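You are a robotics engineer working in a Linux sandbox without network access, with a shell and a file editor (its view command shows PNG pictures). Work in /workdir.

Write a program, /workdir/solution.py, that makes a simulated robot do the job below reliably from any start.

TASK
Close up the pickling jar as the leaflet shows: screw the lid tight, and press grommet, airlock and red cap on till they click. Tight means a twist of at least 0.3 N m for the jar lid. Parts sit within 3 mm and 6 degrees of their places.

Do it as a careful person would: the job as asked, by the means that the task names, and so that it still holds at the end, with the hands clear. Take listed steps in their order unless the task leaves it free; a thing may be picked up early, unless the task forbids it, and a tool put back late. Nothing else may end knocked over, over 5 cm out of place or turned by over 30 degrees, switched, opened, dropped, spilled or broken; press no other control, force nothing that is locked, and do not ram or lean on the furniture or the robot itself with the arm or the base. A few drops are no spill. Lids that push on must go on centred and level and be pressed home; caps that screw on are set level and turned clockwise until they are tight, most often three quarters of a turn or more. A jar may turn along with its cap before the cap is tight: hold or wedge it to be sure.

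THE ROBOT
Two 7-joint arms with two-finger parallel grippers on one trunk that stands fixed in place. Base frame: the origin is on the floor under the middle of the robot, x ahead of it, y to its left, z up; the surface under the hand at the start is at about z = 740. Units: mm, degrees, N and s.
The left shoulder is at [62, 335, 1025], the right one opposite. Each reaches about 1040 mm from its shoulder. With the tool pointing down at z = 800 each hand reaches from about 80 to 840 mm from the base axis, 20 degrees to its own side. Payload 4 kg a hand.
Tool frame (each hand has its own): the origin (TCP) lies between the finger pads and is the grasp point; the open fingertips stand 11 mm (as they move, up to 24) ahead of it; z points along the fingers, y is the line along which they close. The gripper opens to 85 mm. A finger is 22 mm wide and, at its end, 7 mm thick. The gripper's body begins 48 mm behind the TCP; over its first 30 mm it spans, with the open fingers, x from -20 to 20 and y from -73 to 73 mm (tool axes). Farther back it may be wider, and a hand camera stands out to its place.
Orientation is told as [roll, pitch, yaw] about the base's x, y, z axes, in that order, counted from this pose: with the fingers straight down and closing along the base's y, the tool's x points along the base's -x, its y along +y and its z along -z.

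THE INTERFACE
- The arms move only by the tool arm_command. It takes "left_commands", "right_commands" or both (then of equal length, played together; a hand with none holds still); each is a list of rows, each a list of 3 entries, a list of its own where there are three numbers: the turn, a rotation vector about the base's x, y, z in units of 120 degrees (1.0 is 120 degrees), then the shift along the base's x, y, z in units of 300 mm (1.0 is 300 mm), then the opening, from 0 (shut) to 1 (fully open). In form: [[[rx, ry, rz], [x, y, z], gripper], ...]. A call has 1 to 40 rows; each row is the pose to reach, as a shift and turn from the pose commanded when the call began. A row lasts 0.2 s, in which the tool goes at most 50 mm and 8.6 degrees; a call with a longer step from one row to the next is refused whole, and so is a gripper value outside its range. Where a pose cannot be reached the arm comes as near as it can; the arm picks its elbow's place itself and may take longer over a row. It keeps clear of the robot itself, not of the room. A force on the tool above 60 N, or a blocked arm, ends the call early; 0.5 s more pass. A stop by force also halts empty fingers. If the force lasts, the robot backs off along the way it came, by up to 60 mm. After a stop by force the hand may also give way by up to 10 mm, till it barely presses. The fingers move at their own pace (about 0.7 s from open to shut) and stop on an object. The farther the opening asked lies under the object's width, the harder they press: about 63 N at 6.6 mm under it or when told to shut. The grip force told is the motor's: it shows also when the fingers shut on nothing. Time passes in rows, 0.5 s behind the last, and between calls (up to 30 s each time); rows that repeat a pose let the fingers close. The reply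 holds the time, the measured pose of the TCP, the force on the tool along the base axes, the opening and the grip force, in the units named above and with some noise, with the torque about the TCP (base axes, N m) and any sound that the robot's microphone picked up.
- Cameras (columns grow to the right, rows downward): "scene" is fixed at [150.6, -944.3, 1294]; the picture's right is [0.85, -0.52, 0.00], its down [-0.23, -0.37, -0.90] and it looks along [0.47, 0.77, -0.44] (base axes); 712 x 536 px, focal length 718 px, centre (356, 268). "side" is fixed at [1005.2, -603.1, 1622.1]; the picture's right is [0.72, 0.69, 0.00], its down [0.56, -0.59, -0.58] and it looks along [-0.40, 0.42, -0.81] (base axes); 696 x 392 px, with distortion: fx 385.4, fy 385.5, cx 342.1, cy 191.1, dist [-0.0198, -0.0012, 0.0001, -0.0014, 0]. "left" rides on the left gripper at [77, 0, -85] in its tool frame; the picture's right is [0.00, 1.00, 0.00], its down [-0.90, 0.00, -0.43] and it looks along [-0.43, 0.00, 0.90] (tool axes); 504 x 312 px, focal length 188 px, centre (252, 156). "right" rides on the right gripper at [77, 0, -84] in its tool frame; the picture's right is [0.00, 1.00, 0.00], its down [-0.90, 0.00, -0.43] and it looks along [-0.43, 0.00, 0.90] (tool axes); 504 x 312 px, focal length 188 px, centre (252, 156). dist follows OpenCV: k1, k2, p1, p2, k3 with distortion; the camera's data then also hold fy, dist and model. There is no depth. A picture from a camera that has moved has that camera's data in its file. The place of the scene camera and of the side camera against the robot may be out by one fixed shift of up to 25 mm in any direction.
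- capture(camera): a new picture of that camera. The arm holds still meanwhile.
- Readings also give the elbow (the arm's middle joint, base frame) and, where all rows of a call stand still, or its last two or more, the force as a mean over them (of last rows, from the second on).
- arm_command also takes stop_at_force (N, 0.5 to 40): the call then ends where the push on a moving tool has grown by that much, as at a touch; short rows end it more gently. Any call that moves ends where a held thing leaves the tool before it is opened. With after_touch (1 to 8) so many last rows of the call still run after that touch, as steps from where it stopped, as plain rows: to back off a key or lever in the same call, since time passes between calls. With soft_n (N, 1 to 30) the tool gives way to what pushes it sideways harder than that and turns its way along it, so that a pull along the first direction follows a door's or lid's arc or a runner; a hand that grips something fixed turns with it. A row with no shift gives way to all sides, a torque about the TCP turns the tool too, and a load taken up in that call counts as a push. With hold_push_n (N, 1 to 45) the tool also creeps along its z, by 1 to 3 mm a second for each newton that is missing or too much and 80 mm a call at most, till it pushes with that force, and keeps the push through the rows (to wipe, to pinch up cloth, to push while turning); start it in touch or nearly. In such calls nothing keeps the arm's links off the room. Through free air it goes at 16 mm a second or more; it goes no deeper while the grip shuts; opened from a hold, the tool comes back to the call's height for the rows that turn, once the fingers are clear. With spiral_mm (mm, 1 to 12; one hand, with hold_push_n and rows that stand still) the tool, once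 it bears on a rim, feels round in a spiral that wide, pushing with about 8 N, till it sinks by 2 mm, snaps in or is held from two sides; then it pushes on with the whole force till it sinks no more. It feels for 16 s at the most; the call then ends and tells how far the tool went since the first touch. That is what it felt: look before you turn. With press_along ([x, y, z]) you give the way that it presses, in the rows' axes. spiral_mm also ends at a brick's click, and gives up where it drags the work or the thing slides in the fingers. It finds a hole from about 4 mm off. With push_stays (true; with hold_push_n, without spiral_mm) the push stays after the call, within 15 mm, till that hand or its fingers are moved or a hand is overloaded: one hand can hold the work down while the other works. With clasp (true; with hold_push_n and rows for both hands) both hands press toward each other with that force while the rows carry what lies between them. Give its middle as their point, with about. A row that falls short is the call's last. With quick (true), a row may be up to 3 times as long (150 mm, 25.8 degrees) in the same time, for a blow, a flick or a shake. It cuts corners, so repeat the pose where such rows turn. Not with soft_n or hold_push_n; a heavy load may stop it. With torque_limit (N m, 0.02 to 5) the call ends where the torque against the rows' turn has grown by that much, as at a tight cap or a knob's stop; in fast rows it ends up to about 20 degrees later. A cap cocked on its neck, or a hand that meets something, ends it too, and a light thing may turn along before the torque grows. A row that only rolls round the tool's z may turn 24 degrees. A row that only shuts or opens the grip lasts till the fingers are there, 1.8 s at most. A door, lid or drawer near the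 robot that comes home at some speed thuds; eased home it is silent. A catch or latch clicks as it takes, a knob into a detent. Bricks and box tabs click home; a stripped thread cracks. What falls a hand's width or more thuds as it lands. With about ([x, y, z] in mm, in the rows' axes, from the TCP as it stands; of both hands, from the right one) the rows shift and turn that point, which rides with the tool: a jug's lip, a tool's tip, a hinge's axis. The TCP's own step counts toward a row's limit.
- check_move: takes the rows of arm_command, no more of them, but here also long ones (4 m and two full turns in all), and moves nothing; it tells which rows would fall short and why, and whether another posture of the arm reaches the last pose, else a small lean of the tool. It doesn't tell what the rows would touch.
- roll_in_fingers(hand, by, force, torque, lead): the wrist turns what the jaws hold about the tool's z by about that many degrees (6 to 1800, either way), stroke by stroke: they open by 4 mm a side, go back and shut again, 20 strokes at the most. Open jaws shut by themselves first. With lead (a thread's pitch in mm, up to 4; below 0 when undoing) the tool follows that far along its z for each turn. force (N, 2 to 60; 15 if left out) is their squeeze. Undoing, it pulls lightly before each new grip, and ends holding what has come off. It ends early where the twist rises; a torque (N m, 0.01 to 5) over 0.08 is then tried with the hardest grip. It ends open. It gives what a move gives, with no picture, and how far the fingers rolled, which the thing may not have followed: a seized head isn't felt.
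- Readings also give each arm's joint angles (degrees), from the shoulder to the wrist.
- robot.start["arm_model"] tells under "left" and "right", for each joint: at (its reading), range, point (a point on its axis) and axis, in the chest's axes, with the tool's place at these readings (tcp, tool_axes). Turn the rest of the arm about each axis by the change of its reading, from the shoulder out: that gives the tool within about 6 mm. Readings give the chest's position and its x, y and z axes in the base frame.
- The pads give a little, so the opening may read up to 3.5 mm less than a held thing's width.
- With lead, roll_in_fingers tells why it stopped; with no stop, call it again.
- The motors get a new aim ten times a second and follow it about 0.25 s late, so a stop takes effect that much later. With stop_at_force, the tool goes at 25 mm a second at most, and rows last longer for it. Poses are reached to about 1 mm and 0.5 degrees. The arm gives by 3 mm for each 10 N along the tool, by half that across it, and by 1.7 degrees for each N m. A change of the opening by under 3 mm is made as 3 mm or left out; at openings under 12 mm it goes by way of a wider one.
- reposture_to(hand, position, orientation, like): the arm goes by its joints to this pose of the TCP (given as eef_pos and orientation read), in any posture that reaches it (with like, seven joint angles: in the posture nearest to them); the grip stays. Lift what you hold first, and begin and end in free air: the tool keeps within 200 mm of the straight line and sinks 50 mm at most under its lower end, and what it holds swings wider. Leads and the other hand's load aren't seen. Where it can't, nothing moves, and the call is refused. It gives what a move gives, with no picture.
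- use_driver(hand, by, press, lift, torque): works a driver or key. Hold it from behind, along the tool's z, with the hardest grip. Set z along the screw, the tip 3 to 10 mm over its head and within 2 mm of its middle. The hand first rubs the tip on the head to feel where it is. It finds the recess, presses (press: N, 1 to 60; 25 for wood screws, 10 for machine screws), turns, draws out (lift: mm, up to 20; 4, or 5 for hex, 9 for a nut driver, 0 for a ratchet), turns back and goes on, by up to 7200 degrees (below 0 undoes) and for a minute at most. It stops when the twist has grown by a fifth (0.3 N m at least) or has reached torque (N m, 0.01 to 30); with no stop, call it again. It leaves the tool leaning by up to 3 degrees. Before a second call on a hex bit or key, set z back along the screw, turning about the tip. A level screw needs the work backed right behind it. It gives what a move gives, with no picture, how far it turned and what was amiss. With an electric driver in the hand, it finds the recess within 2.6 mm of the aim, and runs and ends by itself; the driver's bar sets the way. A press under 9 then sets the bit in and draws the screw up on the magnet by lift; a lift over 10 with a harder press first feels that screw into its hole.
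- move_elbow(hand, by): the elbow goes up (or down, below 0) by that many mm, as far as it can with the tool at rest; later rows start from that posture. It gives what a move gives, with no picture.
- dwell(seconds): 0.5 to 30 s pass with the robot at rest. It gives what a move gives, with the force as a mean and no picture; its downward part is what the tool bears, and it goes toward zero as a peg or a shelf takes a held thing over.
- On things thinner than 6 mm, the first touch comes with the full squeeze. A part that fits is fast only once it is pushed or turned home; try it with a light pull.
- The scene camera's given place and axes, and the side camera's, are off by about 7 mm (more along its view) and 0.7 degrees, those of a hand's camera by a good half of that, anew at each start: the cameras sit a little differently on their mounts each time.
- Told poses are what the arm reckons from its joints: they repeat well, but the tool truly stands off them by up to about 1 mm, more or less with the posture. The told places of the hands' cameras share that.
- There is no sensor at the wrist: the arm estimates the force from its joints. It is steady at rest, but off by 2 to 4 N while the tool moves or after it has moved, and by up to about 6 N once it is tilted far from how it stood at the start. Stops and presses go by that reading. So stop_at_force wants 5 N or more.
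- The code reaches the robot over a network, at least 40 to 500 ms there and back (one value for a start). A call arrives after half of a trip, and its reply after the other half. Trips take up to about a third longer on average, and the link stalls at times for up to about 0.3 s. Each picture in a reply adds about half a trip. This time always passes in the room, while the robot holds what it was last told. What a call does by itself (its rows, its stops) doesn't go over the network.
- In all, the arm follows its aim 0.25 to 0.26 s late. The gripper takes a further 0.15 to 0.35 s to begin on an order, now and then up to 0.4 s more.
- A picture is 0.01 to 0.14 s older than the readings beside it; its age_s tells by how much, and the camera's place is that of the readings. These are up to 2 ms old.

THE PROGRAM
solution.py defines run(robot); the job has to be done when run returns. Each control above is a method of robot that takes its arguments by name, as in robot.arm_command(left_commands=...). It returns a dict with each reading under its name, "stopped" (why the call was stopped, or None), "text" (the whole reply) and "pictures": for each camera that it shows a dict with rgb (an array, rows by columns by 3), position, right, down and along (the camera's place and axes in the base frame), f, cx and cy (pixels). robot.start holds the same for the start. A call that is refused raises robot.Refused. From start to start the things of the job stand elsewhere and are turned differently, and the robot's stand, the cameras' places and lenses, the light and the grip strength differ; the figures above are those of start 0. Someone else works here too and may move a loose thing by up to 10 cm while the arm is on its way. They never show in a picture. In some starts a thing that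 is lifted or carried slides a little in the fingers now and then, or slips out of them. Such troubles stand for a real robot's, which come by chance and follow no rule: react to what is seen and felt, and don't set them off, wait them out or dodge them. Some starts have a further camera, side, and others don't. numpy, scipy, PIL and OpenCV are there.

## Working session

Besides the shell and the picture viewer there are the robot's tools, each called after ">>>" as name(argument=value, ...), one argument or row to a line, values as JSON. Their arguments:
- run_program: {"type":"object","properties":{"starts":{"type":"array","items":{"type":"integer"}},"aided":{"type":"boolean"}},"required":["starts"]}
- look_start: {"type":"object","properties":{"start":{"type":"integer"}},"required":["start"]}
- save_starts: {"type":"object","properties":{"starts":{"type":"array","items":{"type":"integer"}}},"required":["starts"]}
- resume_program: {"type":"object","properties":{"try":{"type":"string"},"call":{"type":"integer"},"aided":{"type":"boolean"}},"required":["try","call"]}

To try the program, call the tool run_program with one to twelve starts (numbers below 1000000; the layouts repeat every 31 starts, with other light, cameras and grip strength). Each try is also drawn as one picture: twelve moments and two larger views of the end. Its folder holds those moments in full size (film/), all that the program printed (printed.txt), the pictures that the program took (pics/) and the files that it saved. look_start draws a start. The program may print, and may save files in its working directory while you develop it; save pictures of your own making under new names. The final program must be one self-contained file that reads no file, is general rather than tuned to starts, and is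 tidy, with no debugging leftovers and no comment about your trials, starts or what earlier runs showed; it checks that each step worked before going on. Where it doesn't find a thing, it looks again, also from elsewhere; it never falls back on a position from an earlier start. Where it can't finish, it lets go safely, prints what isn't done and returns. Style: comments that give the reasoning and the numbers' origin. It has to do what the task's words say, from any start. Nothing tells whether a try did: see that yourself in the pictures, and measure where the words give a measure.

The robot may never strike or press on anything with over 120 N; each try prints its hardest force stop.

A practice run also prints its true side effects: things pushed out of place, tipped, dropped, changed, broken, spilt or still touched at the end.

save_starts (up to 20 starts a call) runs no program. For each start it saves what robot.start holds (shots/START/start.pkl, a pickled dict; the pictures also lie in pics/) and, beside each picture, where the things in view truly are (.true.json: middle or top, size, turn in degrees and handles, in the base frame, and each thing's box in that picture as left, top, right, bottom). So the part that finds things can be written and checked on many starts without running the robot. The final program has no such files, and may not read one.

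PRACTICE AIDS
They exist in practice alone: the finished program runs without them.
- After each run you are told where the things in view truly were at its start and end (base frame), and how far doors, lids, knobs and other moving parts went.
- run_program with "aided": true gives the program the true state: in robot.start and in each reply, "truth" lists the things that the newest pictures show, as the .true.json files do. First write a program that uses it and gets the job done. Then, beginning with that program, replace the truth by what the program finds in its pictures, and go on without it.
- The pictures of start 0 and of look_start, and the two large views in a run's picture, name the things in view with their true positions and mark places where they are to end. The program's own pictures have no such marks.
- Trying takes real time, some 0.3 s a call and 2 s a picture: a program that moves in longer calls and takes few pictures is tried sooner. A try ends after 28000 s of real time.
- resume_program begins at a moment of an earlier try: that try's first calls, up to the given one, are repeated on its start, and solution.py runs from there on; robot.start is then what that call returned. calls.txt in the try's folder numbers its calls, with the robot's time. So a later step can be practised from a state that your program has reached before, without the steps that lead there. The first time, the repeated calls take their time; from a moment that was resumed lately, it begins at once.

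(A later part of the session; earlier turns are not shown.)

```bash
cd /workdir; cat src/job.py | head -520
```

```text
# ------------------------------------------------------------------ the parts

# width: the diameter taken; ask: the opening asked for; zone: where that diameter lies along the axis;
# level: how far along the axis the pads reach; slant: the most that the fingers may differ from the axis
# for the part to go onward; aside: how far off the axis the grip lies. The gasket is taken by its wall, to stay round.
Grip = namedtuple('Grip', 'width ask zone level slant aside', defaults=[0])
# seat: height of the part's middle over the jar's rim; base: what it is lined up with; slack: how far above its
# seat it may be let go; top: the grip for setting it in; under: a grip from its other end, along the reversed axis.
Part = namedtuple('Part', 'label seat base slack top under')
PARTS = {
    'weight': Part('glass weight', -12, 'neck', 4, Grip(15.5, 0, (-3, 11), -0.5, 40), Grip(49, 0, (3, 11), -1, 30)),
    'gasket': Part('gasket', -1, 'neck', 7, Grip(11, 0, (-5, 5), -2.5, 30, 23.5), Grip(9, 0, (-3, 5), -2, 30, 22)),
    'lid': Part('lid', 13, 'gasket', 4, Grip(38, 0, (2, 17), 4, 40), Grip(67, 0, (-1, 17), 3, 30)),
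    'grommet': Part('grommet', 21.5, 'lid', 6, Grip(23, 19, (1, 8.5), 0, 80), Grip(16, 12.5, (-1, 8.5), 0.5, 30)),
    'airlock': Part('airlock', 45.5, 'grommet', 5, Grip(33.5, 0, (-15, 39), -3, 110), Grip(8.4, 0, (16, 39), 22, 30)),
    'cup': Part('float cup', 58.5, 'lid', 32, Grip(21, 18, (-16, 16), 6, 100), Grip(21, 18, (-16, 16), 5, 100)),
    'cap': Part('red cap', 82.5, 'lid', 4, Grip(41, 0, (-5, 5), -3.5, 40), Grip(41, 0, (-5, 5), -3.5, 30)),
}
PUSH_FITS = ('grommet', 'airlock', 'cap')
ATTEMPTS = 10
JAR_HEIGHT = 115.0
LID_PITCH, LID_TRAVEL = 4.0, 8.0            # the lid comes down 8 mm in two turns
TABLE_EDGE = 500.0
WORK_AREA = ((480, 826), (-700, 380))       # x from the table's edge to the leaflets, y as far as the hands reach

Grasp = namedtuple('Grasp', 'cost hand grip slant side opening pose')


def grasp_pose(body, grip, slant, side, opening, floor):
    """The tool's pose for a grip, drawn back as far as the floor demands."""
    axis = body.axis if grip is PARTS[body.name].top else -body.axis
    side = unit(side - (side @ axis) * axis)
    sin, cos = np.sin(np.radians(slant)), np.cos(np.radians(slant))
    x, z = sin * axis + cos * side, sin * side - cos * axis
    axes = np.c_[x, np.cross(z, x), z]
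    closed = min(grip.width, grip.ask or grip.width)
    tip = tip_ahead(closed)
    # The pad's leading corner lies half a pad (11 mm) short of the axis from above, and 8 mm past it from the side.
    corner = body.centre + grip.level * axis + (19 * slant / 90 - 11) * side + grip.aside * axes[:, 1]
    pose = Pose(corner + 11 * x - tip * z, axes)
    if z[2] < -0.5:
        sunk = max(np.max(floor + room - placed(points, [pose])[0, :, 2])
                   for points, room in (hand_points(round(closed)), hand_points(round(opening))))
        pose = backed(pose, max(sunk, 0) / -z[2])
    return pose


def between_pads(body, grip, pose):
    """How many mm of the grip's zone, along the part's axis, the pads cover when they close at a pose."""
    axis = body.axis if grip is PARTS[body.name].top else -body.axis
    core = (body.centre + np.outer(np.arange(*grip.zone, 0.5), axis) - pose.place) @ pose.axes
    return 0.5 * np.sum((np.abs(core[:, 0]) < 10.5) & (core[:, 2] < tip_ahead(grip.ask or grip.width) - 1))


class Job:
    """What is known of the jar and its parts, and the steps that put them together."""

    def __init__(self, robot):
        self.arms = Arms(robot)
        self.mounts = {hand: np.zeros(6) for hand in SHOULDERS}
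        self.table, self.rim = 740.0, None
        self.loose = {}     # parts lying about, as last seen
        self.stack = {}     # the neck and what is on it
        self.held = {}      # hand: the part in that hand's tool frame
        self.taken = {}     # hand: the grasp it holds that part with
        self.vacated = []   # parts as they lay before they were picked from the table
        self.mistaken = []  # what looked like a part from afar, but not from near
        self.unsure = {'cup', 'cap'}    # hollow parts whose open end is checked again in the hand
        self.alarms = Counter()         # how often each part has looked askew on the jar
        self.clicks = 1     # the count of clicks at which the next push fit is home, and all under it too
        self.stations = cycle(((620, 10), (560, 25), (660, 15)))    # x and lean of each next survey

    # -------------------------------------------------------------- looking

    def look(self, hand):
        """Take a picture with a hand's camera."""
        picture = self.arms.call('capture', camera=hand)['pictures'][hand]
        hands = [(*self.arms.pose(h), self.arms.width(h)) for h in (hand, OTHER[hand])]
        view = View(picture, hands, self.mounts[hand], self.table)
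        view.hiding = [*self.stack.values(), *self.loose.values(), *(self.in_hand(h) for h in self.held)]
        return view

    def in_hand(self, hand):
        """Where the held part is now. The grommet is squashed between the pads."""
        part, (place, axes) = self.held[hand], self.arms.pose(hand)
        squashed = max(1 - self.arms.width(hand) / self.taken[hand].grip.width, 0) * (part.name == 'grommet')
        return Body(part.name, place + axes @ part.centre, axes @ part.axis,
                    np.eye(3) - squashed * np.outer(axes[:, 1], axes[:, 1]))

    def hold(self, hand, body):
        """Note a part's pose in a hand. Flat pads keep a round part midway between them and parallel to them."""
        place, axes = self.arms.pose(hand)
        free = [1, bool(self.taken[hand].grip.aside), 1]
        self.held[hand] = Body(body.name, (body.centre - place) @ axes * free, body.axis @ axes * free)

    def get_ready(self):
        """Bring each arm into the posture with joint 7 mid-range, and find how its camera sits."""
        for hand, side in (('left', 1), ('right', -1)):
            self.arms.untwist(hand, [480, 300 * side, 1000])
        for hand, y in (('left', 90), ('right', -350)):
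            views = []
            for shift in (0, -70, 70):
                # At this lean the fingers show against the table top.
                self.travel(hand, Pose(np.array([640, y + shift, 985]), leaning(55, 0)))
                views.append(self.look(hand))
                self.mounts[hand], share = calibrate(views)
                if share > 0.8:
                    break

    def survey(self, x, lean):
        """Four pictures from about 320 mm above the table, which cover all that the hands can reach."""
        views = []
        self.park('left')
        for hand, stops in (('right', (-240, -460)), ('left', (-20, 200))):
            self.park(hand)
            for y in stops:
                self.travel(hand, Pose(np.array([x, y, 985]), leaning(lean, 0)))
                views.append(self.look(hand))
            self.park(hand)
        return views

    def search(self, names):
        """Survey the table till the jar and the first of these parts are found, each time from other places."""
        for _ in range(3):
            views = self.survey(*next(self.stations))
            if self.rim is None:
                self.find_jar(views)
            if self.rim is None:
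                continue
            for name in names:
                body = self.loose.get(name) or self.find_part(name, views, WORK_AREA)
                if body:
                    self.loose[name] = body
            if names[0] in self.loose:
                return
            self.mistaken = []
        raise Missing('it is nowhere to be seen' if self.stack else 'the jar is nowhere to be seen')

    def find_part(self, name, views, area):
        """Look for a part where nothing else is, and where no closer look has shown that it is not.

        Away from the jar, nothing can prop a part up higher than the airlock stands on a board: 87 mm.
        """
        def clearance(points):
            ruled_out = [body.distance(points) for body in self.mistaken if body.name == name]
            from_jar = np.linalg.norm((points - self.rim)[..., :2], axis=-1)
            headroom = np.maximum(self.table + 87 - points[..., 2], 90 - from_jar)
            return np.min([self.clearance(points, name), headroom, *ruled_out], axis=0)

        return find(name, views, self.table, area, clearance)

    def find_jar(self, views):
        """Find the jar roughly by its green contents, then exactly by its neck, which gives the table's level too."""
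        for spot, _ in spots('pickles', views, self.table, WORK_AREA, PATCHES['pickles'])[:1]:
            level = self.table + JAR_HEIGHT - half_height('neck')
            neck = max((Body('neck', [spot[0] + x, spot[1] + y, level]).fit(views, WIDE, loose=(8, 0.3))
                        for x, y in product((-10, 0, 10), range(-36, 37, 12))), key=lambda body: body.support)
            if neck.support > 0.15:
                self.stack['neck'] = Body('neck', neck.centre)
                self.rim = neck.centre + half_height('neck') * UP
                self.table = self.rim[2] - JAR_HEIGHT

    def vantage(self, hand, body, views):
        """A pose from which the hand's camera sees a part about 35 degrees off the vertical, and from a new side.

        Costs are for, in turn: lacking room for the hand, things in the line of sight, a side that was seen before,
        a long way and a poor view, a straight wrist. A cup's end has to be seen to tell if it is the open one.
        """
        forward = heading(body.centre - SHOULDERS[hand])
        points, room = hand_points(FULL_OPENING)
        choices = []
        for bearing, lean, height in product(range(90, 271, 45), (10, 25, 40, 55), (180, 240)):
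            way = toward(forward + bearing)
            eye, axes = body.centre + 130 * way + height * UP, leaning(lean, forward)
            pose = Pose(eye - axes @ CAMERA_PLACE, axes)
            right, down, along = CAMERA_AXES @ ((body.centre - eye) @ axes)
            in_view = abs(right) < along and -0.65 * along < down < 0.08 * along + 0.25 * abs(right)
            if in_view and allowed(hand, pose):
                cost = 10 * max(np.max(room + 15 - self.clearance(placed(points, [pose]), body.name)), 0)
                cost += 3 * max(15 - self.clearance(np.linspace(body.centre, eye, 21)[3:], body.name).min(), 0)
                cost += sum(40 * max(way @ unit((view.place - body.centre) * [1, 1, 0]), 0) for view in views)
                cost += norm(pose.place - self.arms.pose(hand).place) / 20 + height / 6 + lean / 5
                cost += max(25 - wrist_bend(hand, pose), 0)
                cost -= 60 * abs(way @ body.axis) * (body.name == 'cup' and abs(open_end(body, views)) < 0.05)
                choices.append((cost, pose))
        if not choices:
            raise Trouble('it lies out of reach')
        return min(choices, key=lambda choice: choice[0])[1]

    def locate(self, name, hand):
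        """Look at a loose part from two sides. Pictures from before somebody moved it are dropped.

        One picture leaves its distance 5 mm or more in doubt, so it is the fit to all that has to show in each.
        """
        self.park(OTHER[hand])
        if self.arms.twisted(hand):
            self.park(hand)
        self.arms.asked[hand] = FULL_OPENING
        views = []
        for _ in range(6):
            body = self.loose[name]
            self.travel(hand, self.vantage(hand, body, views))
            views.append(self.look(hand))
            found = self.find_part(name, views, around(body.centre, 40)) if len(views) > 1 else body
            if not found or not all(self.still_there(found, view) for view in views):
                views = views[-1:]
                found = self.find_part(name, views, around(body.centre, 140))
            if not found:
                break
            self.loose[name] = found
            if len(views) > 2 or len(views) == 2 and (name != 'cup' or abs(open_end(found, views)) > 0.05):
                return views
        self.mistaken.append(self.loose.pop(name))
        raise Trouble('it does not show again where it was seen')

    @staticmethod
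    def still_there(body, view):
        """Whether a new picture shows the part within 5 mm, across the line of sight, of where it was."""
        again = Body(body.name, body.centre, body.axis).fit([view], (5, 4, 3, 2.5), loose=(2, 4))
        aside = norm(np.cross(again.centre - body.centre, unit(body.centre - view.place)))
        return again.support > 0.5 * body.support and aside < 5

    # -------------------------------------------------------------- moving about

    def clearance(self, points, *but):
        """How far each point is from the bench's furniture, the jar and the loose parts, but for those named."""
        if self.rim is None:
            return points[..., 2] - self.table - JAR_HEIGHT
        foot = self.rim - JAR_HEIGHT * UP
        gaps = [outside(np.abs(points - foot - box.mean(1)) - (box[:, 1] - box[:, 0]) / 2) for box in FURNITURE]
        gaps += [body.distance(points) for body in (*self.loose.values(), *self.stack.values()) if body.name not in but]
        return np.min(gaps, axis=0)

    def route(self, hand, start, goal, load=None):
        """Rows that rise, cross and come down, drawn back toward the shoulder if that keeps them clearer."""
        points, _ = hand_points(round(max(self.arms.asked[hand], self.arms.width(hand))))
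        if load:
            points = np.vstack([points, load.skin()])
        best = None
        for pull, rise in sorted(product((0, 70, 140), range(0, 281, 40)), key=lambda pair: 1.5 * pair[0] + pair[1]):
            level = min(start.place[2], goal.place[2]) + rise
            corners, poses = [], []
            for end in (start, goal):
                outward = toward(heading(end.place - SHOULDERS[hand]))
                corners.append(within_reach(hand, moved(end, max(level - end.place[2], 0) * UP - pull * outward)))
            for first, second in zip([start, *corners], [*corners, goal]):
                # The motors run 0.25 s late, so a corner is only turned cleanly if its row is repeated.
                poses += [within_reach(hand, pose) for pose in line(hand, first, second)] + [second]
            poses = poses[:-1]
            world = placed(points, [start, *poses])
            # The board's peg, 34 high, has the table's colour and is not looked for: it is flown over everywhere.
            gaps = np.minimum(self.clearance(world), world[..., 2] - self.table - 25).min(1)
            # 20 mm of room are wanted, but near either end hardly more than there is at that end.
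            gone = np.array([[norm(pose.place - end.place) for end in (start, goal)] for pose in [start, *poses]])
            wanted = np.minimum(20, (gaps[[0, -1]] - 2 + 0.25 * gone).min(1))
            lacking = max(np.max(wanted - gaps), 0)
            if best is None or lacking < best[0] - 1:
                best = lacking, poses
            if lacking == 0:
                break
        return best[1]

    def travel(self, hand, goal):
        self.arms.go(hand, self.route(hand, self.arms.pose(hand), goal, self.held.get(hand)))

    def park(self, hand):
        """Take a hand home, and there undo any twist of its arm."""
        goal = home(hand)
        if norm(self.arms.pose(hand).place - goal.place) > 20:
            self.travel(hand, goal)
        if self.arms.twisted(hand):
            try:
                self.arms.untwist(hand, goal.place)
            except Trouble:
                # A way by the joints may hardly sink under its lower end, so there are more ways from higher up.
                self.travel(hand, moved(goal, 120 * UP))
                self.arms.untwist(hand, goal.place)

    def bearing(self, hand):
        """The azimuth along which a hand comes to the jar: from its shoulder, but well to its own side."""
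        side = np.sign(SHOULDERS[hand][1])
        return -side * max(-side * heading(self.rim - SHOULDERS[hand]), 28)

    def top(self):
        return max(body.heights()[1] for body in self.stack.values())

    def hover(self, name):
        """Where a part's middle is when it hangs 10 mm over what it goes on."""
        return np.array([*self.rim[:2], self.top() + 10 + half_height(name)])

    def upright(self, hand, part, centre):
        """The pose that holds a part, given in the tool frame, upright at a place."""
        closing = np.cross(toward(self.bearing(hand)), UP)
        own = unit(np.array([0, 1, 0]) - part.axis[1] * part.axis)
        axes = np.c_[UP, closing, np.cross(UP, closing)] @ np.array([part.axis, own, np.cross(part.axis, own)])
        return Pose(centre - axes @ part.centre, axes)

    def watch(self, hand, level):
        """Put a hand's camera 185 mm from the jar's axis, at right angles to the working hand.

        At a lean of 85 degrees it sees from 30 mm above its own level to 140 mm below; any lower than
        80 mm over the rim, and the hand would hang among the loose parts.
        """
        azimuth = -60 * np.sign(SHOULDERS[hand][1])
        axes = leaning(85, azimuth)
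        eye = np.array([*self.rim[:2], max(level, self.rim[2] + 80)]) - 185 * toward(azimuth)
        self.arms.asked[hand] = FULL_OPENING
        if norm(self.arms.pose(hand).place + axes @ CAMERA_PLACE - eye) > 22:
            self.travel(hand, Pose(eye - axes @ CAMERA_PLACE, axes))

    # -------------------------------------------------------------- picking up

    def grasps(self, body, grips, hands=tuple(SHOULDERS), suits=lambda pose: True):
        """All ways to take a part, cheapest first. Costs count about a point for each mm of lacking room.

        On the table, a grip that is up to 30 degrees too slanted is the last resort: it gets the part out of a corner.
        A loose part can be moved out of the hand's way, the jar and the furniture cannot.
        """
        part, floor, found = PARTS[body.name], self.floor_under(body), []
        on_table = not self.held and not self.on_jar(body)
        for grip in grips:
            axis = body.axis if grip is part.top else -body.axis
            steepest = np.cross(axis, np.cross(axis, UP)) if abs(axis[2]) < 0.99 else across(axis)[0]
            slants = range(10, grip.slant + 30 * on_table + 1, 10)
            for slant, roll, spare in product(slants, range(0, 360, 15), (14, 7)):
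                side, opening = turn(roll * axis) @ unit(steepest), min(grip.width + spare, FULL_OPENING)
                lean = angle(np.sin(np.radians(slant)) * side - np.cos(np.radians(slant)) * axis, -UP)
                if lean > (50.5 if floor < self.table + 12 else 60) and not self.held:
                    continue
                pose = grasp_pose(body, grip, slant, side, opening, floor)
                contact, onward = between_pads(body, grip, pose), grip is part.top and slant <= grip.slant
                costs = {hand: self.strain(hand, body, pose, onward) for hand in hands}
                if contact < 2.5 or not suits(pose) or min(costs.values()) == np.inf:
                    continue
                points, room = hand_points(round(opening))
                way_in = placed(points, [backed(pose, back) for back in (0, 20, 50)])
                lacking = max(np.max(room + 3 - self.clearance(way_in, body.name)), 0)
                if lacking and on_table and self.clearance(way_in, *self.loose).min() < 0:
                    continue
                cost = lacking + 4 * max(lacking - 3, 0) + 20 / contact + (14 - spare) / 2
                cost += (lean / 25) ** 2 * (not self.held) + (slant / 60) ** 2 + 30 * (slant > grip.slant)
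                found += [Grasp(cost + costs[hand], hand, grip, slant, side, opening, pose) for hand in hands]
        return sorted((grasp for grasp in found if grasp.cost < np.inf), key=lambda grasp: grasp.cost)

    def floor_under(self, body):
        """The level that the fingers must stay above.

        A tilted part leans on a board's edge from the table. On the jar, fingers pass inside the neck
        for the weight and outside the airlock for the cap, and would land on the stack for any other part.
        """
        floor = max(body.heights()[0] - 2.5 * (body.name == 'weight'), self.table - 1) - 0.5
        if self.on_jar(body) and body.name not in ('weight', 'cap'):
            return max(floor, self.top())
        return floor

    def strain(self, hand, body, pose, onward):
        """What it costs an arm to take a part so and, if it goes onward, to hold it over the jar."""
        poses = [pose, backed(pose, 50)]
        if onward:
            part = Body(body.name, (body.centre - pose.place) @ pose.axes, body.axis @ pose.axes)
            poses.append(self.upright(hand, part, self.hover(body.name)))
        twist = abs(lean_and_twist(hand, pose)[1])
        if twist > 172 or not all(allowed(hand, each) for each in poses):
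            return np.inf
        span = max(stretch(hand, each) for each in poses)
        return max(span - 690, 0) / 10 + (twist / 70) ** 2 + max(twist - 150, 0) / 4

    def choose(self, grasps, alone=False):
        """The cheapest of the grasps that the robot agrees it can reach; alone, with the other arm out of the way."""
        tried = []
        for grasp in grasps:
            hand = grasp.hand
            if any(hand == other.hand and norm(turn_between(grasp.pose.axes, other.pose.axes)) < 14 for other in tried):
                continue
            if alone:
                self.park(OTHER[hand])
            near = backed(grasp.pose, 50)
            if self.arms.can_follow(hand, self.route(hand, self.arms.pose(hand), near) + line(hand, near, grasp.pose)):
                return grasp
            tried.append(grasp)
            if len(tried) == 12:
                break
        raise Trouble('no grip on it can be reached')

    def go_near(self, grasp):
        self.arms.asked[grasp.hand] = grasp.opening
        self.travel(grasp.hand, backed(grasp.pose, 50))

    def take(self, body, grasp, views):
        """Go near, look once more, and close on the part. False if the fingers met something first."""
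        self.go_near(grasp)
        view = self.look(grasp.hand)
        if not self.still_there(body, view):
            raise Trouble('it moved while the hand was on its way')
        body = Body(body.name, body.centre, body.axis).fit([*views, view], (3, 2.5, 2.5), loose=(3, 5)).squared()
        pose = grasp_pose(body, grasp.grip, grasp.slant, grasp.side, grasp.opening, self.floor_under(body))
        return self.close_on(body, grasp._replace(pose=pose))

    def close_on(self, body, grasp):
        """Feel the way in and shut the fingers. False if they met something first."""
        hand, arms = grasp.hand, self.arms
        arms.straight(hand, backed(grasp.pose, 40))
        if arms.feel(hand, grasp.pose, 5) > 1:
            # A finger has come down on something, mostly a board; it will do if the pads are deep enough by then.
            arms.nudge(hand, -2 * grasp.pose.axes[:, 2])
            reached, planned = (between_pads(body, grasp.grip, pose) for pose in (arms.pose(hand), grasp.pose))
            if reached < min(planned / 2, 5):
                arms.straight(hand, backed(grasp.pose, 50))
                return False
        arms.grip(hand, grasp.grip.ask)
        self.taken[hand] = grasp
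        if not self.gripping(hand):
            width = arms.width(hand)
            self.let_go(hand, 0)
            raise Trouble(f'the fingers closed to {width:.0f} mm without it')
        self.loose.pop(body.name, None)
        self.hold(hand, body)
        return True

    def gripping(self, hand):
        """Whether the fingers press on something of the right size; the pads give by up to 3.5 mm."""
        grip, width = self.taken[hand].grip, self.arms.width(hand)
        return self.arms.read(hand, 'grip_force') > 0.5 and (grip.ask or grip.width) - 4 < width < grip.width + 3

    def check_grip(self, hand):
        if not self.gripping(hand):
            raise Trouble(f'the {PARTS[self.held[hand].name].label} slipped out of the fingers')

    def options(self, body, onward):
        """A part that goes onward to the jar is taken by its wrong end only if there is no other way."""
        part = PARTS[body.name]
        return onward and self.grasps(body, [part.top]) or self.grasps(body, [part.top, part.under])

    def pick_up(self, name, onward=True):
        """Take a part from the table, after moving a neighbour that a finger would land on; returns the hand."""
        rough = self.options(self.loose[name].squared(), onward)
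        hand = rough[0].hand if rough else nearest_hand(self.loose[name].centre)
        views = self.locate(name, hand)
        body = self.loose[name].squared()
        grasps = sorted(self.options(body, onward), key=lambda grasp: grasp.cost + 2 * (grasp.hand != hand))
        for _ in range(4):
            grasp = self.choose(grasps, alone=True)
            fingers = placed(hand_points(round(grasp.opening))[0], [grasp.pose])
            for other in self.loose.values():
                if onward and other.name != name and other.distance(fingers).min() < -1:
                    self.put_down(self.pick_up(other.name, onward=False))
                    raise Trouble(f'the {PARTS[other.name].label} had to be moved first')
            if self.take(body, grasp, views):
                self.vacated.append(body)
                return grasp.hand
            # A board's edge or the peg is under a finger: come in another way, best turned by 30 degrees.
            closing = grasp.pose.axes[:, 1]
            grasps = sorted((other._replace(cost=other.cost + 15 * (abs(other.pose.axes[:, 1] @ closing) > 0.87))
                             for other in grasps if norm(turn_between(other.pose.axes, grasp.pose.axes)) > 8),
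                            key=lambda other: other.cost)
        raise Trouble('something is in the way of the fingers')

    def lift_off(self, body):
        """Take a part that sits wrongly on the jar; returns the hand."""
        hand = nearest_hand(self.rim)
        self.come_over(hand, body.heights()[1] + 10, 50)
        grasp = self.choose(self.grasps(body, [PARTS[body.name].top], [hand]))
        if not self.take(body, grasp, [self.look(OTHER[hand])]):
            raise Trouble('the fingers do not get round it')
        if self.clicked():
            self.let_go(hand)
            raise Trouble('it clicked as the fingers closed on it, so it stays')
        before = self.arms.clicks
        self.draw_up(hand)
        self.clicks -= max(before - self.arms.clicks, 0)        # what pops out now had gone home unheard
        return hand

    def draw_up(self, hand):
        """Lift the held part clear of the jar. One that holds fast is let go, or it would take the jar along."""
        body = self.in_hand(hand)
        rise = max(self.hover(body.name)[2] - body.centre[2], 5)
        if self.arms.feel(hand, moved(self.arms.pose(hand), rise * UP), 2.5) > 3:
            self.let_go(hand)
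            raise Trouble('it sticks')

    def put_down(self, hand):
        """Lay the held part in a free place short of the jar; a tall one on its side if the fingers are steeper so."""
        part = self.held[hand]
        tall = part.name in ('grommet', 'airlock', 'cup')
        lean = (np.degrees(np.arctan2(part.axis[0], -part.axis[2])) + 35) % (90 if tall else 180) - 35
        points, _ = hand_points(FULL_OPENING)
        # Where a wide part has lain flat there is surely no board's edge and no peg; elsewhere there may be.
        places = [(body.centre, 15 - body.solids[0][2] / 2 * (abs(body.axis[2]) == 1))
                  for body in self.vacated if body.centre[0] < self.rim[0]]
        places += [(np.array([x, y, self.table]), 20) for x, y in product((570, 630), range(-420, 241, 60))]
        choices = []
        for spot, doubt in places:
            axes = leaning(lean, heading(spot - SHOULDERS[hand]))
            body = Body(part.name, spot, axes @ part.axis)
            pose = Pose(spot + (self.table - 1 - body.heights()[0]) * UP - axes @ part.centre, axes)
            needed = np.vstack([body.skin(), *placed(points, [pose])])
            room = min(self.clearance(needed).min(), spot[0] - TABLE_EDGE, 30)
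            way = norm(pose.place - self.arms.pose(hand).place)
            choices.append((100 * (not allowed(hand, moved(pose, 40 * UP))) + doubt - room + way / 100, pose))
        pose = min(choices, key=lambda choice: choice[0])[1]
        self.park(OTHER[hand])
        self.travel(hand, moved(pose, 40 * UP))
        self.check_grip(hand)
        self.arms.feel(hand, pose, 4)
        self.loose[part.name] = self.in_hand(hand)
        self.let_go(hand)

    def empty_hands(self):
        """Lay down whatever a hand still holds, and open one that has lost its part."""
        for hand in list(self.held):
            if self.gripping(hand):
                self.put_down(hand)
            else:
                self.let_go(hand)

    def hand_over(self, giver):
        """Turn a part over: the other hand takes it from the far end, with its fingers across the giver's."""
        arms, taker, part = self.arms, OTHER[giver], PARTS[self.held[giver].name]
```

```bash
cd /workdir; sed -n 519,960p src/job.py
```

```text
        """Turn a part over: the other hand takes it from the far end, with its fingers across the giver's."""
        arms, taker, part = self.arms, OTHER[giver], PARTS[self.held[giver].name]
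        # The hands face each other, both tipped up by half the giver's slant, with their wrists 230 mm over the table.
        onward, tipped = -90 * np.sign(SHOULDERS[giver][1]), self.taken[giver].slant / 2
        meeting = np.array([590, 0, self.table + 230 + WRIST_TO_TCP * np.sin(np.radians(tipped))])
        axes = leaning(90 + tipped, onward)
        self.travel(giver, Pose(meeting - axes @ self.held[giver].centre, axes))
        # From straight ahead the part is lost against the black hand; from above it shows against the table.
        arms.asked[taker] = FULL_OPENING
        self.travel(taker, Pose(meeting + 75 * toward(onward) + 35 * UP, leaning(40, onward + 180)))
        depth = self.held[giver].centre[2]
        self.refit(giver, [self.look(giver), self.look(taker)])
        body, closing = self.in_hand(giver), arms.pose(giver).axes[:, 1]
        grip = part.top if body.axis @ toward(onward) > 0 else part.under
        crosswise = self.grasps(body, [grip], [taker], lambda pose: abs(pose.axes[:, 1] @ closing) < 0.15)
        grasp = self.choose(crosswise)
        # A part that has slid outward tips easily, but leaves room to reach deeper. That is 2 mm at the most,
        # since the grips on the weight's knob and the lid's boss end 2.5 mm short of the wide part.
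        slid = np.clip(self.held[giver].centre[2] - depth, 0, 2)
        grasp = grasp._replace(pose=moved(grasp.pose, -slid * toward(onward)))
        self.go_near(grasp)
        if not self.close_on(body, grasp):
            raise Trouble('the hands touched while passing it')
        # At rest both hands squeeze about alike, unless the part is tipping out from between the taker's pads.
        arms.nudge(taker)
        if arms.read(taker, 'grip_force') < 0.4 * arms.read(giver, 'grip_force'):
            self.let_go(taker, 0)
            raise Trouble('the other hand gets no firm hold on it')
        self.let_go(giver, 0)
        self.park(giver)
        return taker

    def refit(self, hand, views):
        """Measure the held part anew, since it can slide and turn between the pads, or be the wrong way round.

        A guess has to explain the edges the better, the more it differs from what was known.
        """
        self.check_grip(hand)
        old, (x, y, z) = self.in_hand(hand), self.arms.pose(hand).axes.T
        changes = [(0, 0), (0, 15), (0, -15), (7 * x, 0), (-7 * x, 0), (7 * z, 0), (-7 * z, 0)]
        if old.name != 'grommet':       # its ends differ so much that the grip has told which one it holds
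            changes.append((0, 180))
        guesses = [Body(old.name, old.centre + shift, turn(tilt * y) @ old.axis, old.squash) for shift, tilt in changes]

        def merit(body):
            return body.support - 0.008 * norm(body.centre - old.centre) - min(0.003 * angle(body.axis, old.axis), 0.1)

        body = max((guess.fit(views, WIDE, loose=(4, 6)) for guess in guesses), key=merit)
        if body.name in self.unsure and open_end(body, views) < -0.1:
            body.axis = -body.axis
            if body.name == 'cap':      # the hand's shadow can pass for its hollow: the next look on the table decides
                self.unsure.remove('cap')
        if body.support < 0.05:
            raise Trouble('it does not show where the fingers took it')
        if body.support > 0.15:
            self.hold(hand, body)

    def let_go(self, hand, lift=0.5):
        """Open a little and draw back along the fingers, which are beside the part all the way."""
        width = self.taken[hand].grip.width
        self.arms.grip(hand, width + np.clip(width / 2, 5, 12))
        self.held.pop(hand, None)
        here = self.arms.pose(hand)
        self.arms.straight(hand, within_reach(hand, moved(here, 55 * unit(lift * UP - here.axes[:, 2]))), 14)

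    # -------------------------------------------------------------- setting in

    def correct_jar(self, shift):
        self.rim = self.rim + shift
        for body in self.stack.values():
            body.centre = body.centre + shift

    def line_up(self, name, own, side):
        """Measure the jar's axis in the working hand's pictures, and shift the watcher's to agree.

        Each arm is off by about a millimetre, so only what one camera sees of both things counts.
        """
        base, reaches = self.stack[name], (4, 3, 2.5, 2.5)
        near = Body(name, base.centre).fit(own, reaches, loose=(1.0, 0.2))
        both = Body(name, near.centre).fit([*own, side], reaches, loose=(1.0, 0.2))
        if near.support > 0.25:
            self.correct_jar(np.r_[near.centre[:2], both.centre[2]] - base.centre)
        far = Body(name, base.centre).fit([side], reaches, loose=(0.7, 0.2))
        side.place = side.place + (base.centre - far.centre) * (far.support > 0.2)

    def aim(self, name, hand):
        """Measure the held part and what it goes on with both cameras, and bring it over that.

        From a little short of the jar, a hand that points down sees past the part; one that lies level
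        sees under it from over the jar. There the weight is lost against the neck, which is of the same glass.
        """
        own, short = [], 15 * UP - 45 * toward(self.bearing(hand))
        for offset in (short, 0, 0, 0)[:1 if name == 'weight' else None]:
            self.travel(hand, within_reach(hand, self.upright(hand, self.held[hand], self.hover(name) + offset)))
            self.watch(OTHER[hand], self.hover(name)[2] + half_height(name) + 5)
            views = [self.look(hand), self.look(OTHER[hand])]
            own = own[:1] + views[:1]
            self.line_up(PARTS[name].base, own, views[1])
            self.refit(hand, views)
            body = self.in_hand(hand)
            if body.axis[2] < 0:
                raise Trouble('it is the wrong way up')
            if norm(body.centre - self.hover(name)) < 3 and angle(body.axis, UP) < 4:
                return
        self.travel(hand, self.upright(hand, self.held[hand], self.hover(name)))

    def set_in(self, name, hand):
        """Lower the held part till it bears. If that is too soon, aim anew, and then try a little to each side."""
        arms, part = self.arms, PARTS[name]
        ahead = toward(self.bearing(hand)) * (name == 'cup')        # the cup lands about 1 mm toward the hand
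        for aside in ahead + [(0, 0, 0), (0, 0, 0), (1.2, 0, 0), (-1.2, 0, 0), (0, 1.2, 0), (0, -1.2, 0)]:
            self.aim(name, hand)
            above = self.upright(hand, self.held[hand], self.hover(name) - 5 * UP + aside)
            for _ in range(2):
                arms.straight(hand, above)
            arms.feel(hand, self.upright(hand, self.held[hand], self.rim + (part.seat - 1.5) * UP + aside), 2.5)
            self.check_grip(hand)
            if self.clicked() or self.in_hand(hand).centre[2] - self.rim[2] - part.seat < part.slack:
                return
            self.draw_up(hand)
        raise Trouble('it does not go in')

    def come_over(self, hand, level, opening, twist=0):
        """Bring the fingertips 25 mm over a level on the jar's axis, with the other hand watching.

        Returns the pose at that level, which is as upright as the arm can be.
        """
        watcher = OTHER[hand]
        if norm((self.arms.pose(watcher).place - self.rim)[:2]) < 80:
            self.park(watcher)
        if self.arms.twisted(hand):
            self.park(hand)
        self.arms.asked[hand] = opening
        for lean in range(0, 40, 3):
            axes = leaning(lean, heading(self.rim - SHOULDERS[hand])) @ turn(-twist * UP)
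            pose = Pose(np.array([*self.rim[:2], level]) - tip_ahead(opening) * axes[:, 2], axes)
            if stretch(hand, moved(pose, 25 * UP)) < REACH:
                break
        self.travel(hand, moved(pose, 25 * UP))
        self.watch(watcher, level + 10)
        return pose

    def press(self, hand):
        """Push down 3 mm (3 to 4 N) at a time till it clicks, then take the load off.

        The arm twists and drifts sideways under load, which would pry the fit, so each step undoes that.
        """
        arms = self.arms
        arms.nudge(hand)
        axes, rest = arms.pose(hand).axes, arms.read(hand, 'contact_force')
        shift, twist = np.zeros(3), np.zeros(3)
        for _ in range(25):
            push = arms.read(hand, 'contact_force') - rest
            if self.clicked() or push[2] > 47:      # push fits take 45 N at most; at 60 the robot stops
                break
            step, undo = np.r_[0.2 * push[:2], -3], 0.5 * turn_between(arms.pose(hand).axes, axes)
            if arms.nudge(hand, step, undo):
                return
            shift, twist = shift + step, twist + undo
        arms.nudge(hand, -shift, -twist)

    def press_on(self, name, ahead):
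        """Press the top part home with the fingertips: shut, or spread on the open airlock's rim.

        A part that is still gripped cannot follow the jerk of the click, and may pop out again.
        Fingertips that lean bear on their rear edge; they are set so far ahead as brings that near the axis.
        """
        hand = nearest_hand(self.rim)
        pose = self.come_over(hand, self.stack[name].heights()[1], 20 if name == 'airlock' else 0)
        pose = moved(pose, ahead * unit(pose.axes[:, 2] * [1, 1, 0]) * (angle(pose.axes[:, 2], -UP) > 1))
        self.arms.straight(hand, moved(pose, 12 * UP))
        self.arms.feel(hand, moved(pose, -3 * UP), 3)
        self.press(hand)
        self.arms.straight(hand, within_reach(hand, moved(pose, 30 * UP)))
        self.arms.grip(hand, 50)

    def turn_lid(self, sense, strokes):
        """Turn the lid clockwise (sense 1) or back (-1), following its thread; returns the strokes it took.

        A stroke is 265 degrees, which joint 7 can do with 40 to spare at either end. Clockwise it ends when tight.
        That stop comes late, so the lid is run down by its narrow boss, where the fingers slide and spare the thread.
        A weak grip may slide before the stop, so from the fourth stroke, past the thread's end, the twist is tried.
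        """
        arms, hand, grip = self.arms, nearest_hand(self.rim), PARTS['lid'].top
        spread = grip.width + 14
        pose = self.come_over(hand, self.stack['lid'].heights()[1] + 3, spread, 135 * sense)
        lid, _ = self.inspect('lid', hand, -LID_TRAVEL, PARTS['lid'].slack)
        if lid.support < 0.2:
            raise Trouble('it does not show on the jar')
        self.stack['lid'] = Body('lid', [*self.rim[:2], lid.centre[2]])
        pose = Pose(lid.centre + (grip.level + 1) * UP - tip_ahead(grip.width) * pose.axes[:, 2], pose.axes)
        try:
            for stroke in range(1, strokes + 1):
                self.grip_lid(hand, pose)
                # Only a pure roll may exceed 8.6 degrees, and the first row also undoes any tilt from gripping.
                rows = [Pose(pose.place - LID_PITCH * degrees / 360 * UP, turn(-degrees * UP) @ pose.axes)
                        for degrees in sense * np.arange(5, 266, 10)]
                if sense < 0:
                    arms.follow(hand, rows)
                elif (arms.follow(hand, rows, torque_limit=0.35) or stroke > 3) and self.tighten(hand):
                    return stroke
                arms.grip(hand, spread)
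                here = arms.pose(hand)
                gone = (sense * (heading(pose.axes[:, 0]) - heading(here.axes[:, 0])) + 45) % 360 - 45
                arms.go(hand, [Pose(here.place, here.axes @ turn(-degrees * UP))
                               for degrees in sense * np.linspace(0, gone, 15)[1:]])
                pose = moved(pose, (here.place[2] - pose.place[2]) * UP)
            if sense > 0:
                raise Trouble('it does not get tight')
            return strokes
        finally:
            arms.grip(hand, FULL_OPENING)
            arms.straight(hand, moved(arms.pose(hand), 35 * UP))

    def grip_lid(self, hand, pose):
        """Feel down round the lid on the jar and shut the fingers; returns the twist that is read without load."""
        if self.arms.feel(hand, pose, 5) > 3:
            raise Trouble('the fingers do not get round the lid')
        idle = self.arms.read(hand, 'torque')[2]
        self.arms.grip(hand, 0)
        return (idle + self.arms.read(hand, 'torque')[2]) / 2

    def tighten(self, hand):
        """Turn on by degrees till the twist at rest reads 0.6 N m twice: the task's 0.3, and the reading's error.

        For this the lid is taken by its skirt, 20 mm farther down, where even a weak grip has the leverage.
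        25 degrees take up the jar's play in its holder and the arm's give; a lid that turns so far is not tight yet.
        """
        arms = self.arms
        arms.grip(hand, FULL_OPENING)
        boss = arms.pose(hand)
        idle, twists = self.grip_lid(hand, moved(boss, -20 * UP)), [0.0, 0.0]
        while min(twists[-2:]) < 0.6 and len(twists) < 38:
            arms.nudge(hand, twist=-0.7 * (twists[-1] < 0.6) * UP)
            twists.append(arms.read(hand, 'torque')[2] - idle)
        arms.nudge(hand, twist=1.7 * max(twists[-1], 0) * UP)       # the arm is wound up by 1.7 degrees per N m
        arms.grip(hand, FULL_OPENING)
        arms.straight(hand, boss)
        return min(twists[-2:]) >= 0.6

    # -------------------------------------------------------------- checking

    def clicked(self):
        return self.arms.clicks >= self.clicks

    def inspect(self, name, hand, low, high, leeway=1.0):
        """The part as both cameras see it, and whether it is level on the jar's axis, so far over its seat."""
        seat = Body(name, self.rim + PARTS[name].seat * UP)
        views = [self.look(hand), self.look(OTHER[hand])]
        if name not in ('gasket', 'lid'):       # these hide what the pictures could be lined up by
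            self.line_up('lid' if 'lid' in self.stack else 'neck', views[:1], views[1])
        in_glass = name in ('weight', 'cup')
        for view in views:
            # What the part sits on may be placed a little too high, and must not hide it for that.
            view.hiding = [Body(below.name, below.centre - 3 * UP) for below in self.stack.values() if not in_glass]
        guesses = [Body(name, seat.centre + rise * UP) for rise in np.arange(low, high + 20, 5)]
        body = max((guess.fit(views, WIDE, loose=(4, 6)) for guess in guesses),
                   key=lambda body: body.support - 0.005 * norm(body.centre - seat.centre))
        off, (_, top, radius) = body.centre - seat.centre, seat.solids[0]
        if in_glass and body.support < (0.45 if name == 'weight' else 0.35):
            # Through glass its edges hardly show, and the neck's pass for the weight's. But its colour shows.
            uv, _ = views[0].project(seat.centre + top * UP + 0.5 * radius * circle(UP, 16))
            return seat, views[0].sample(views[0].likeness(name), uv).mean() > 0.5
        # The task allows 6 degrees. A glint can tip a small part's fit by more, and pressing sets such a part straight.
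        level = angle(body.axis, UP) < leeway * (6 if radius > 20 else 10)
        near = norm(off[:2]) < 5 * leeway and low - 6 * leeway < off[2] < high + 3 * leeway
        return body, body.support > 0.1 and level and near

    def check_set(self, name, hand):
        """Add a part that was let go to the stack. If it shows on the jar but sits wrongly, it is loose again.

        The more often it looks askew after it was set in anew, the likelier it is that the pictures are at fault.
        """
        self.stack.pop(name, None)
        slack = PARTS[name].slack * (name in (*PUSH_FITS, 'lid'))
        body, seated = self.inspect(name, hand, 0, slack, 1 + 0.15 * self.alarms[name])
        if seated or name in PUSH_FITS and self.clicked():
            self.stack[name] = Body(name, [*self.rim[:2], body.centre[2]])
        elif body.support > 0.3:
            self.loose[name] = body
            self.alarms[name] += 1
            raise Trouble('it sits askew')
        else:
            raise Trouble('it does not show on the jar')

    def on_jar(self, body):
        return body.centre[2] > self.rim[2] - 20 and norm((body.centre - self.rim)[:2]) < 30

    def retrieve(self, name):
        """Find a part that was lost: on the jar, if it has been carried at all, or else on the table."""
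        if any(body.name == name for body in self.vacated):
            hand = nearest_hand(self.rim)
            self.come_over(hand, self.hover(name)[2] + half_height(name), 50)
            with suppress(Trouble):
                self.check_set(name, hand)
        if name not in self.stack and name not in self.loose:
            self.search([name])

    # -------------------------------------------------------------- the steps

    def put_on(self, name):
        """Fetch a part, turn it over if need be, set it on the jar and see that it sits there."""
        hand = self.lift_off(self.loose.pop(name)) if self.on_jar(self.loose[name]) else self.pick_up(name)
        if self.taken[hand].slant > self.taken[hand].grip.slant:
            raise Trouble('it has to be laid down where it can be taken better')
        if self.taken[hand].grip is PARTS[name].under:
            hand = self.hand_over(hand)
        self.set_in(name, hand)
        self.let_go(hand)
        if name == 'cup':
            self.come_over(hand, self.stack['airlock'].heights()[1] + 10, 50)
        self.check_set(name, hand)

    def screw_down(self):
        """A lid that binds before it is down and level is cross-threaded, and is taken back off its thread.

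        The thread has two turns, so a lid that ran freely into its third stroke is given 2 mm more of doubt.
        """
        hand, strokes = nearest_hand(self.rim), self.turn_lid(1, 8)
        lid, seated = self.inspect('lid', hand, -LID_TRAVEL, -LID_TRAVEL + 2 * (strokes >= 3))
        if not seated:
            self.turn_lid(-1, min(strokes, 3))
            self.check_set('lid', hand)
            raise Trouble('it bound before it was down')
        self.stack['lid'] = Body('lid', [*self.rim[:2], lid.centre[2]])
        self.rim[2] = lid.centre[2] + LID_TRAVEL - PARTS['lid'].seat

    def cup_offset(self, hand):
        """How far aside the cup hangs in the airlock's mouth. One picture tells that, since both levels are known.

        The rim hides the cup's side toward the camera, and the rest of its outline reads 0.8 mm too far that way.
        """
        self.come_over(hand, self.stack['airlock'].heights()[1] + 10, 50)
        view, offsets = self.look(hand), {}
        view.hiding = []
        for name in ('airlock', 'cup'):
            seat = self.rim + PARTS[name].seat * UP
            body = Body(name, seat).fit([view], WIDE, loose=(3, 0.3))
            if body.support < 0.15:     # too faint to steer a finger by
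                return np.zeros(3)
            off, sight = body.centre - seat, body.centre + half_height(name) * UP - view.place
            offsets[name] = off - off[2] / sight[2] * sight
        self.correct_jar(offsets['airlock'])
        return offsets['cup'] - offsets['airlock'] - 0.8 * toward(heading(view.place - self.rim))

    def centre_cup(self):
        """The cup hangs on the airlock's pipe as it fell; a fingertip on its top slides it onto the axis.

        It may stay 1.5 mm off, half of what the task allows; the rest is for the picture's error and the cap's click.
        One finger fits into the airlock, with 4 mm of play either way along the closing line. It slides on the cup
        as much as the cup does on the pipe, so the stroke is twice the offset.
        """
        arms, hand = self.arms, nearest_hand(self.rim)
        off = self.cup_offset(hand)
        for _ in range(5):
            if norm(off) < 1.5:
                return
            top = self.rim[2] + PARTS['cup'].seat + half_height('cup')
            pose = self.come_over(hand, top, 50, (heading(off) - heading(self.rim - SHOULDERS[hand])) % 180 - 90)
            half = min(norm(off), 3) * unit(off)
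            pose = moved(pose, (50 + 7.5) / 2 * pose.axes[:, 1] + half)
            arms.straight(hand, moved(pose, 15 * UP))
            if arms.feel(hand, moved(pose, -4 * UP), 2.5) < 4:
                arms.nudge(hand, -2 * half)
            arms.nudge(hand, 20 * UP)
            off = self.cup_offset(hand)
        if norm(off) > 3:
            print(f'The float cup stays {norm(off):.1f} mm off its place.')

    def click_home(self, name):
        """Press a part till it clicks, first on its axis and then beside it. If it does not, it is set in anew."""
        for ahead in (8, 0):        # a finger's edge lies 11 mm from its middle, and is rounded
            if not self.clicked():
                self.press_on(name, ahead)
        if not self.clicked():
            self.check_set(name, nearest_hand(self.rim))
            self.loose[name] = self.stack.pop(name)
            raise Trouble('it does not click')
        self.stack[name] = Body(name, self.rim + PARTS[name].seat * UP)
        self.clicks = self.arms.clicks + 1

    def assemble(self, name):
        """Do one step of the leaflet, going on from wherever a mishap leaves the part. One missed twice is gone."""
        missed = 0
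        for _ in range(ATTEMPTS):
            try:
                self.empty_hands()
                if name not in self.stack and name not in self.loose:
                    self.retrieve(name)
                if name not in self.stack:
                    self.put_on(name)
                if name == 'lid':
                    self.screw_down()
                elif name == 'cup':
                    self.centre_cup()
                elif name in PUSH_FITS:
                    self.click_home(name)
                return True
            except Trouble as trouble:
                print(f'{PARTS[name].label}: {trouble}')
                missed += isinstance(trouble, Missing)
                if missed == 2:
                    break
        return False

    def stand_clear(self):
        """Let go of everything, if need be by feeling straight down for the table, and take the hands away."""
        with suppress(Trouble):
            self.empty_hands()
        for hand in SHOULDERS:
            with suppress(Trouble):
                if hand in self.held:
                    here = self.arms.pose(hand)
                    self.arms.feel(hand, moved(here, (self.table - here.place[2]) * UP), 5)
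                    self.let_go(hand)
                self.park(hand)


def nearest_hand(place):
    return min(SHOULDERS, key=lambda hand: norm(SHOULDERS[hand] - place))


def around(centre, radius):
    return [(c - radius, c + radius) for c in centre[:2]]


def run(robot):
    """Do the leaflet's steps in order, stopping at one that cannot be done, since the later ones would bury it."""
    job, steps = Job(robot), list(PARTS)
    try:
        job.get_ready()
        job.search(steps)
        while steps and job.assemble(steps[0]):
            steps.pop(0)
    except Trouble as trouble:
        print(trouble)
    job.stand_clear()
    print('Not done: ' + ', '.join(PARTS[name].label for name in steps) if steps else 'The jar is closed up.')
```

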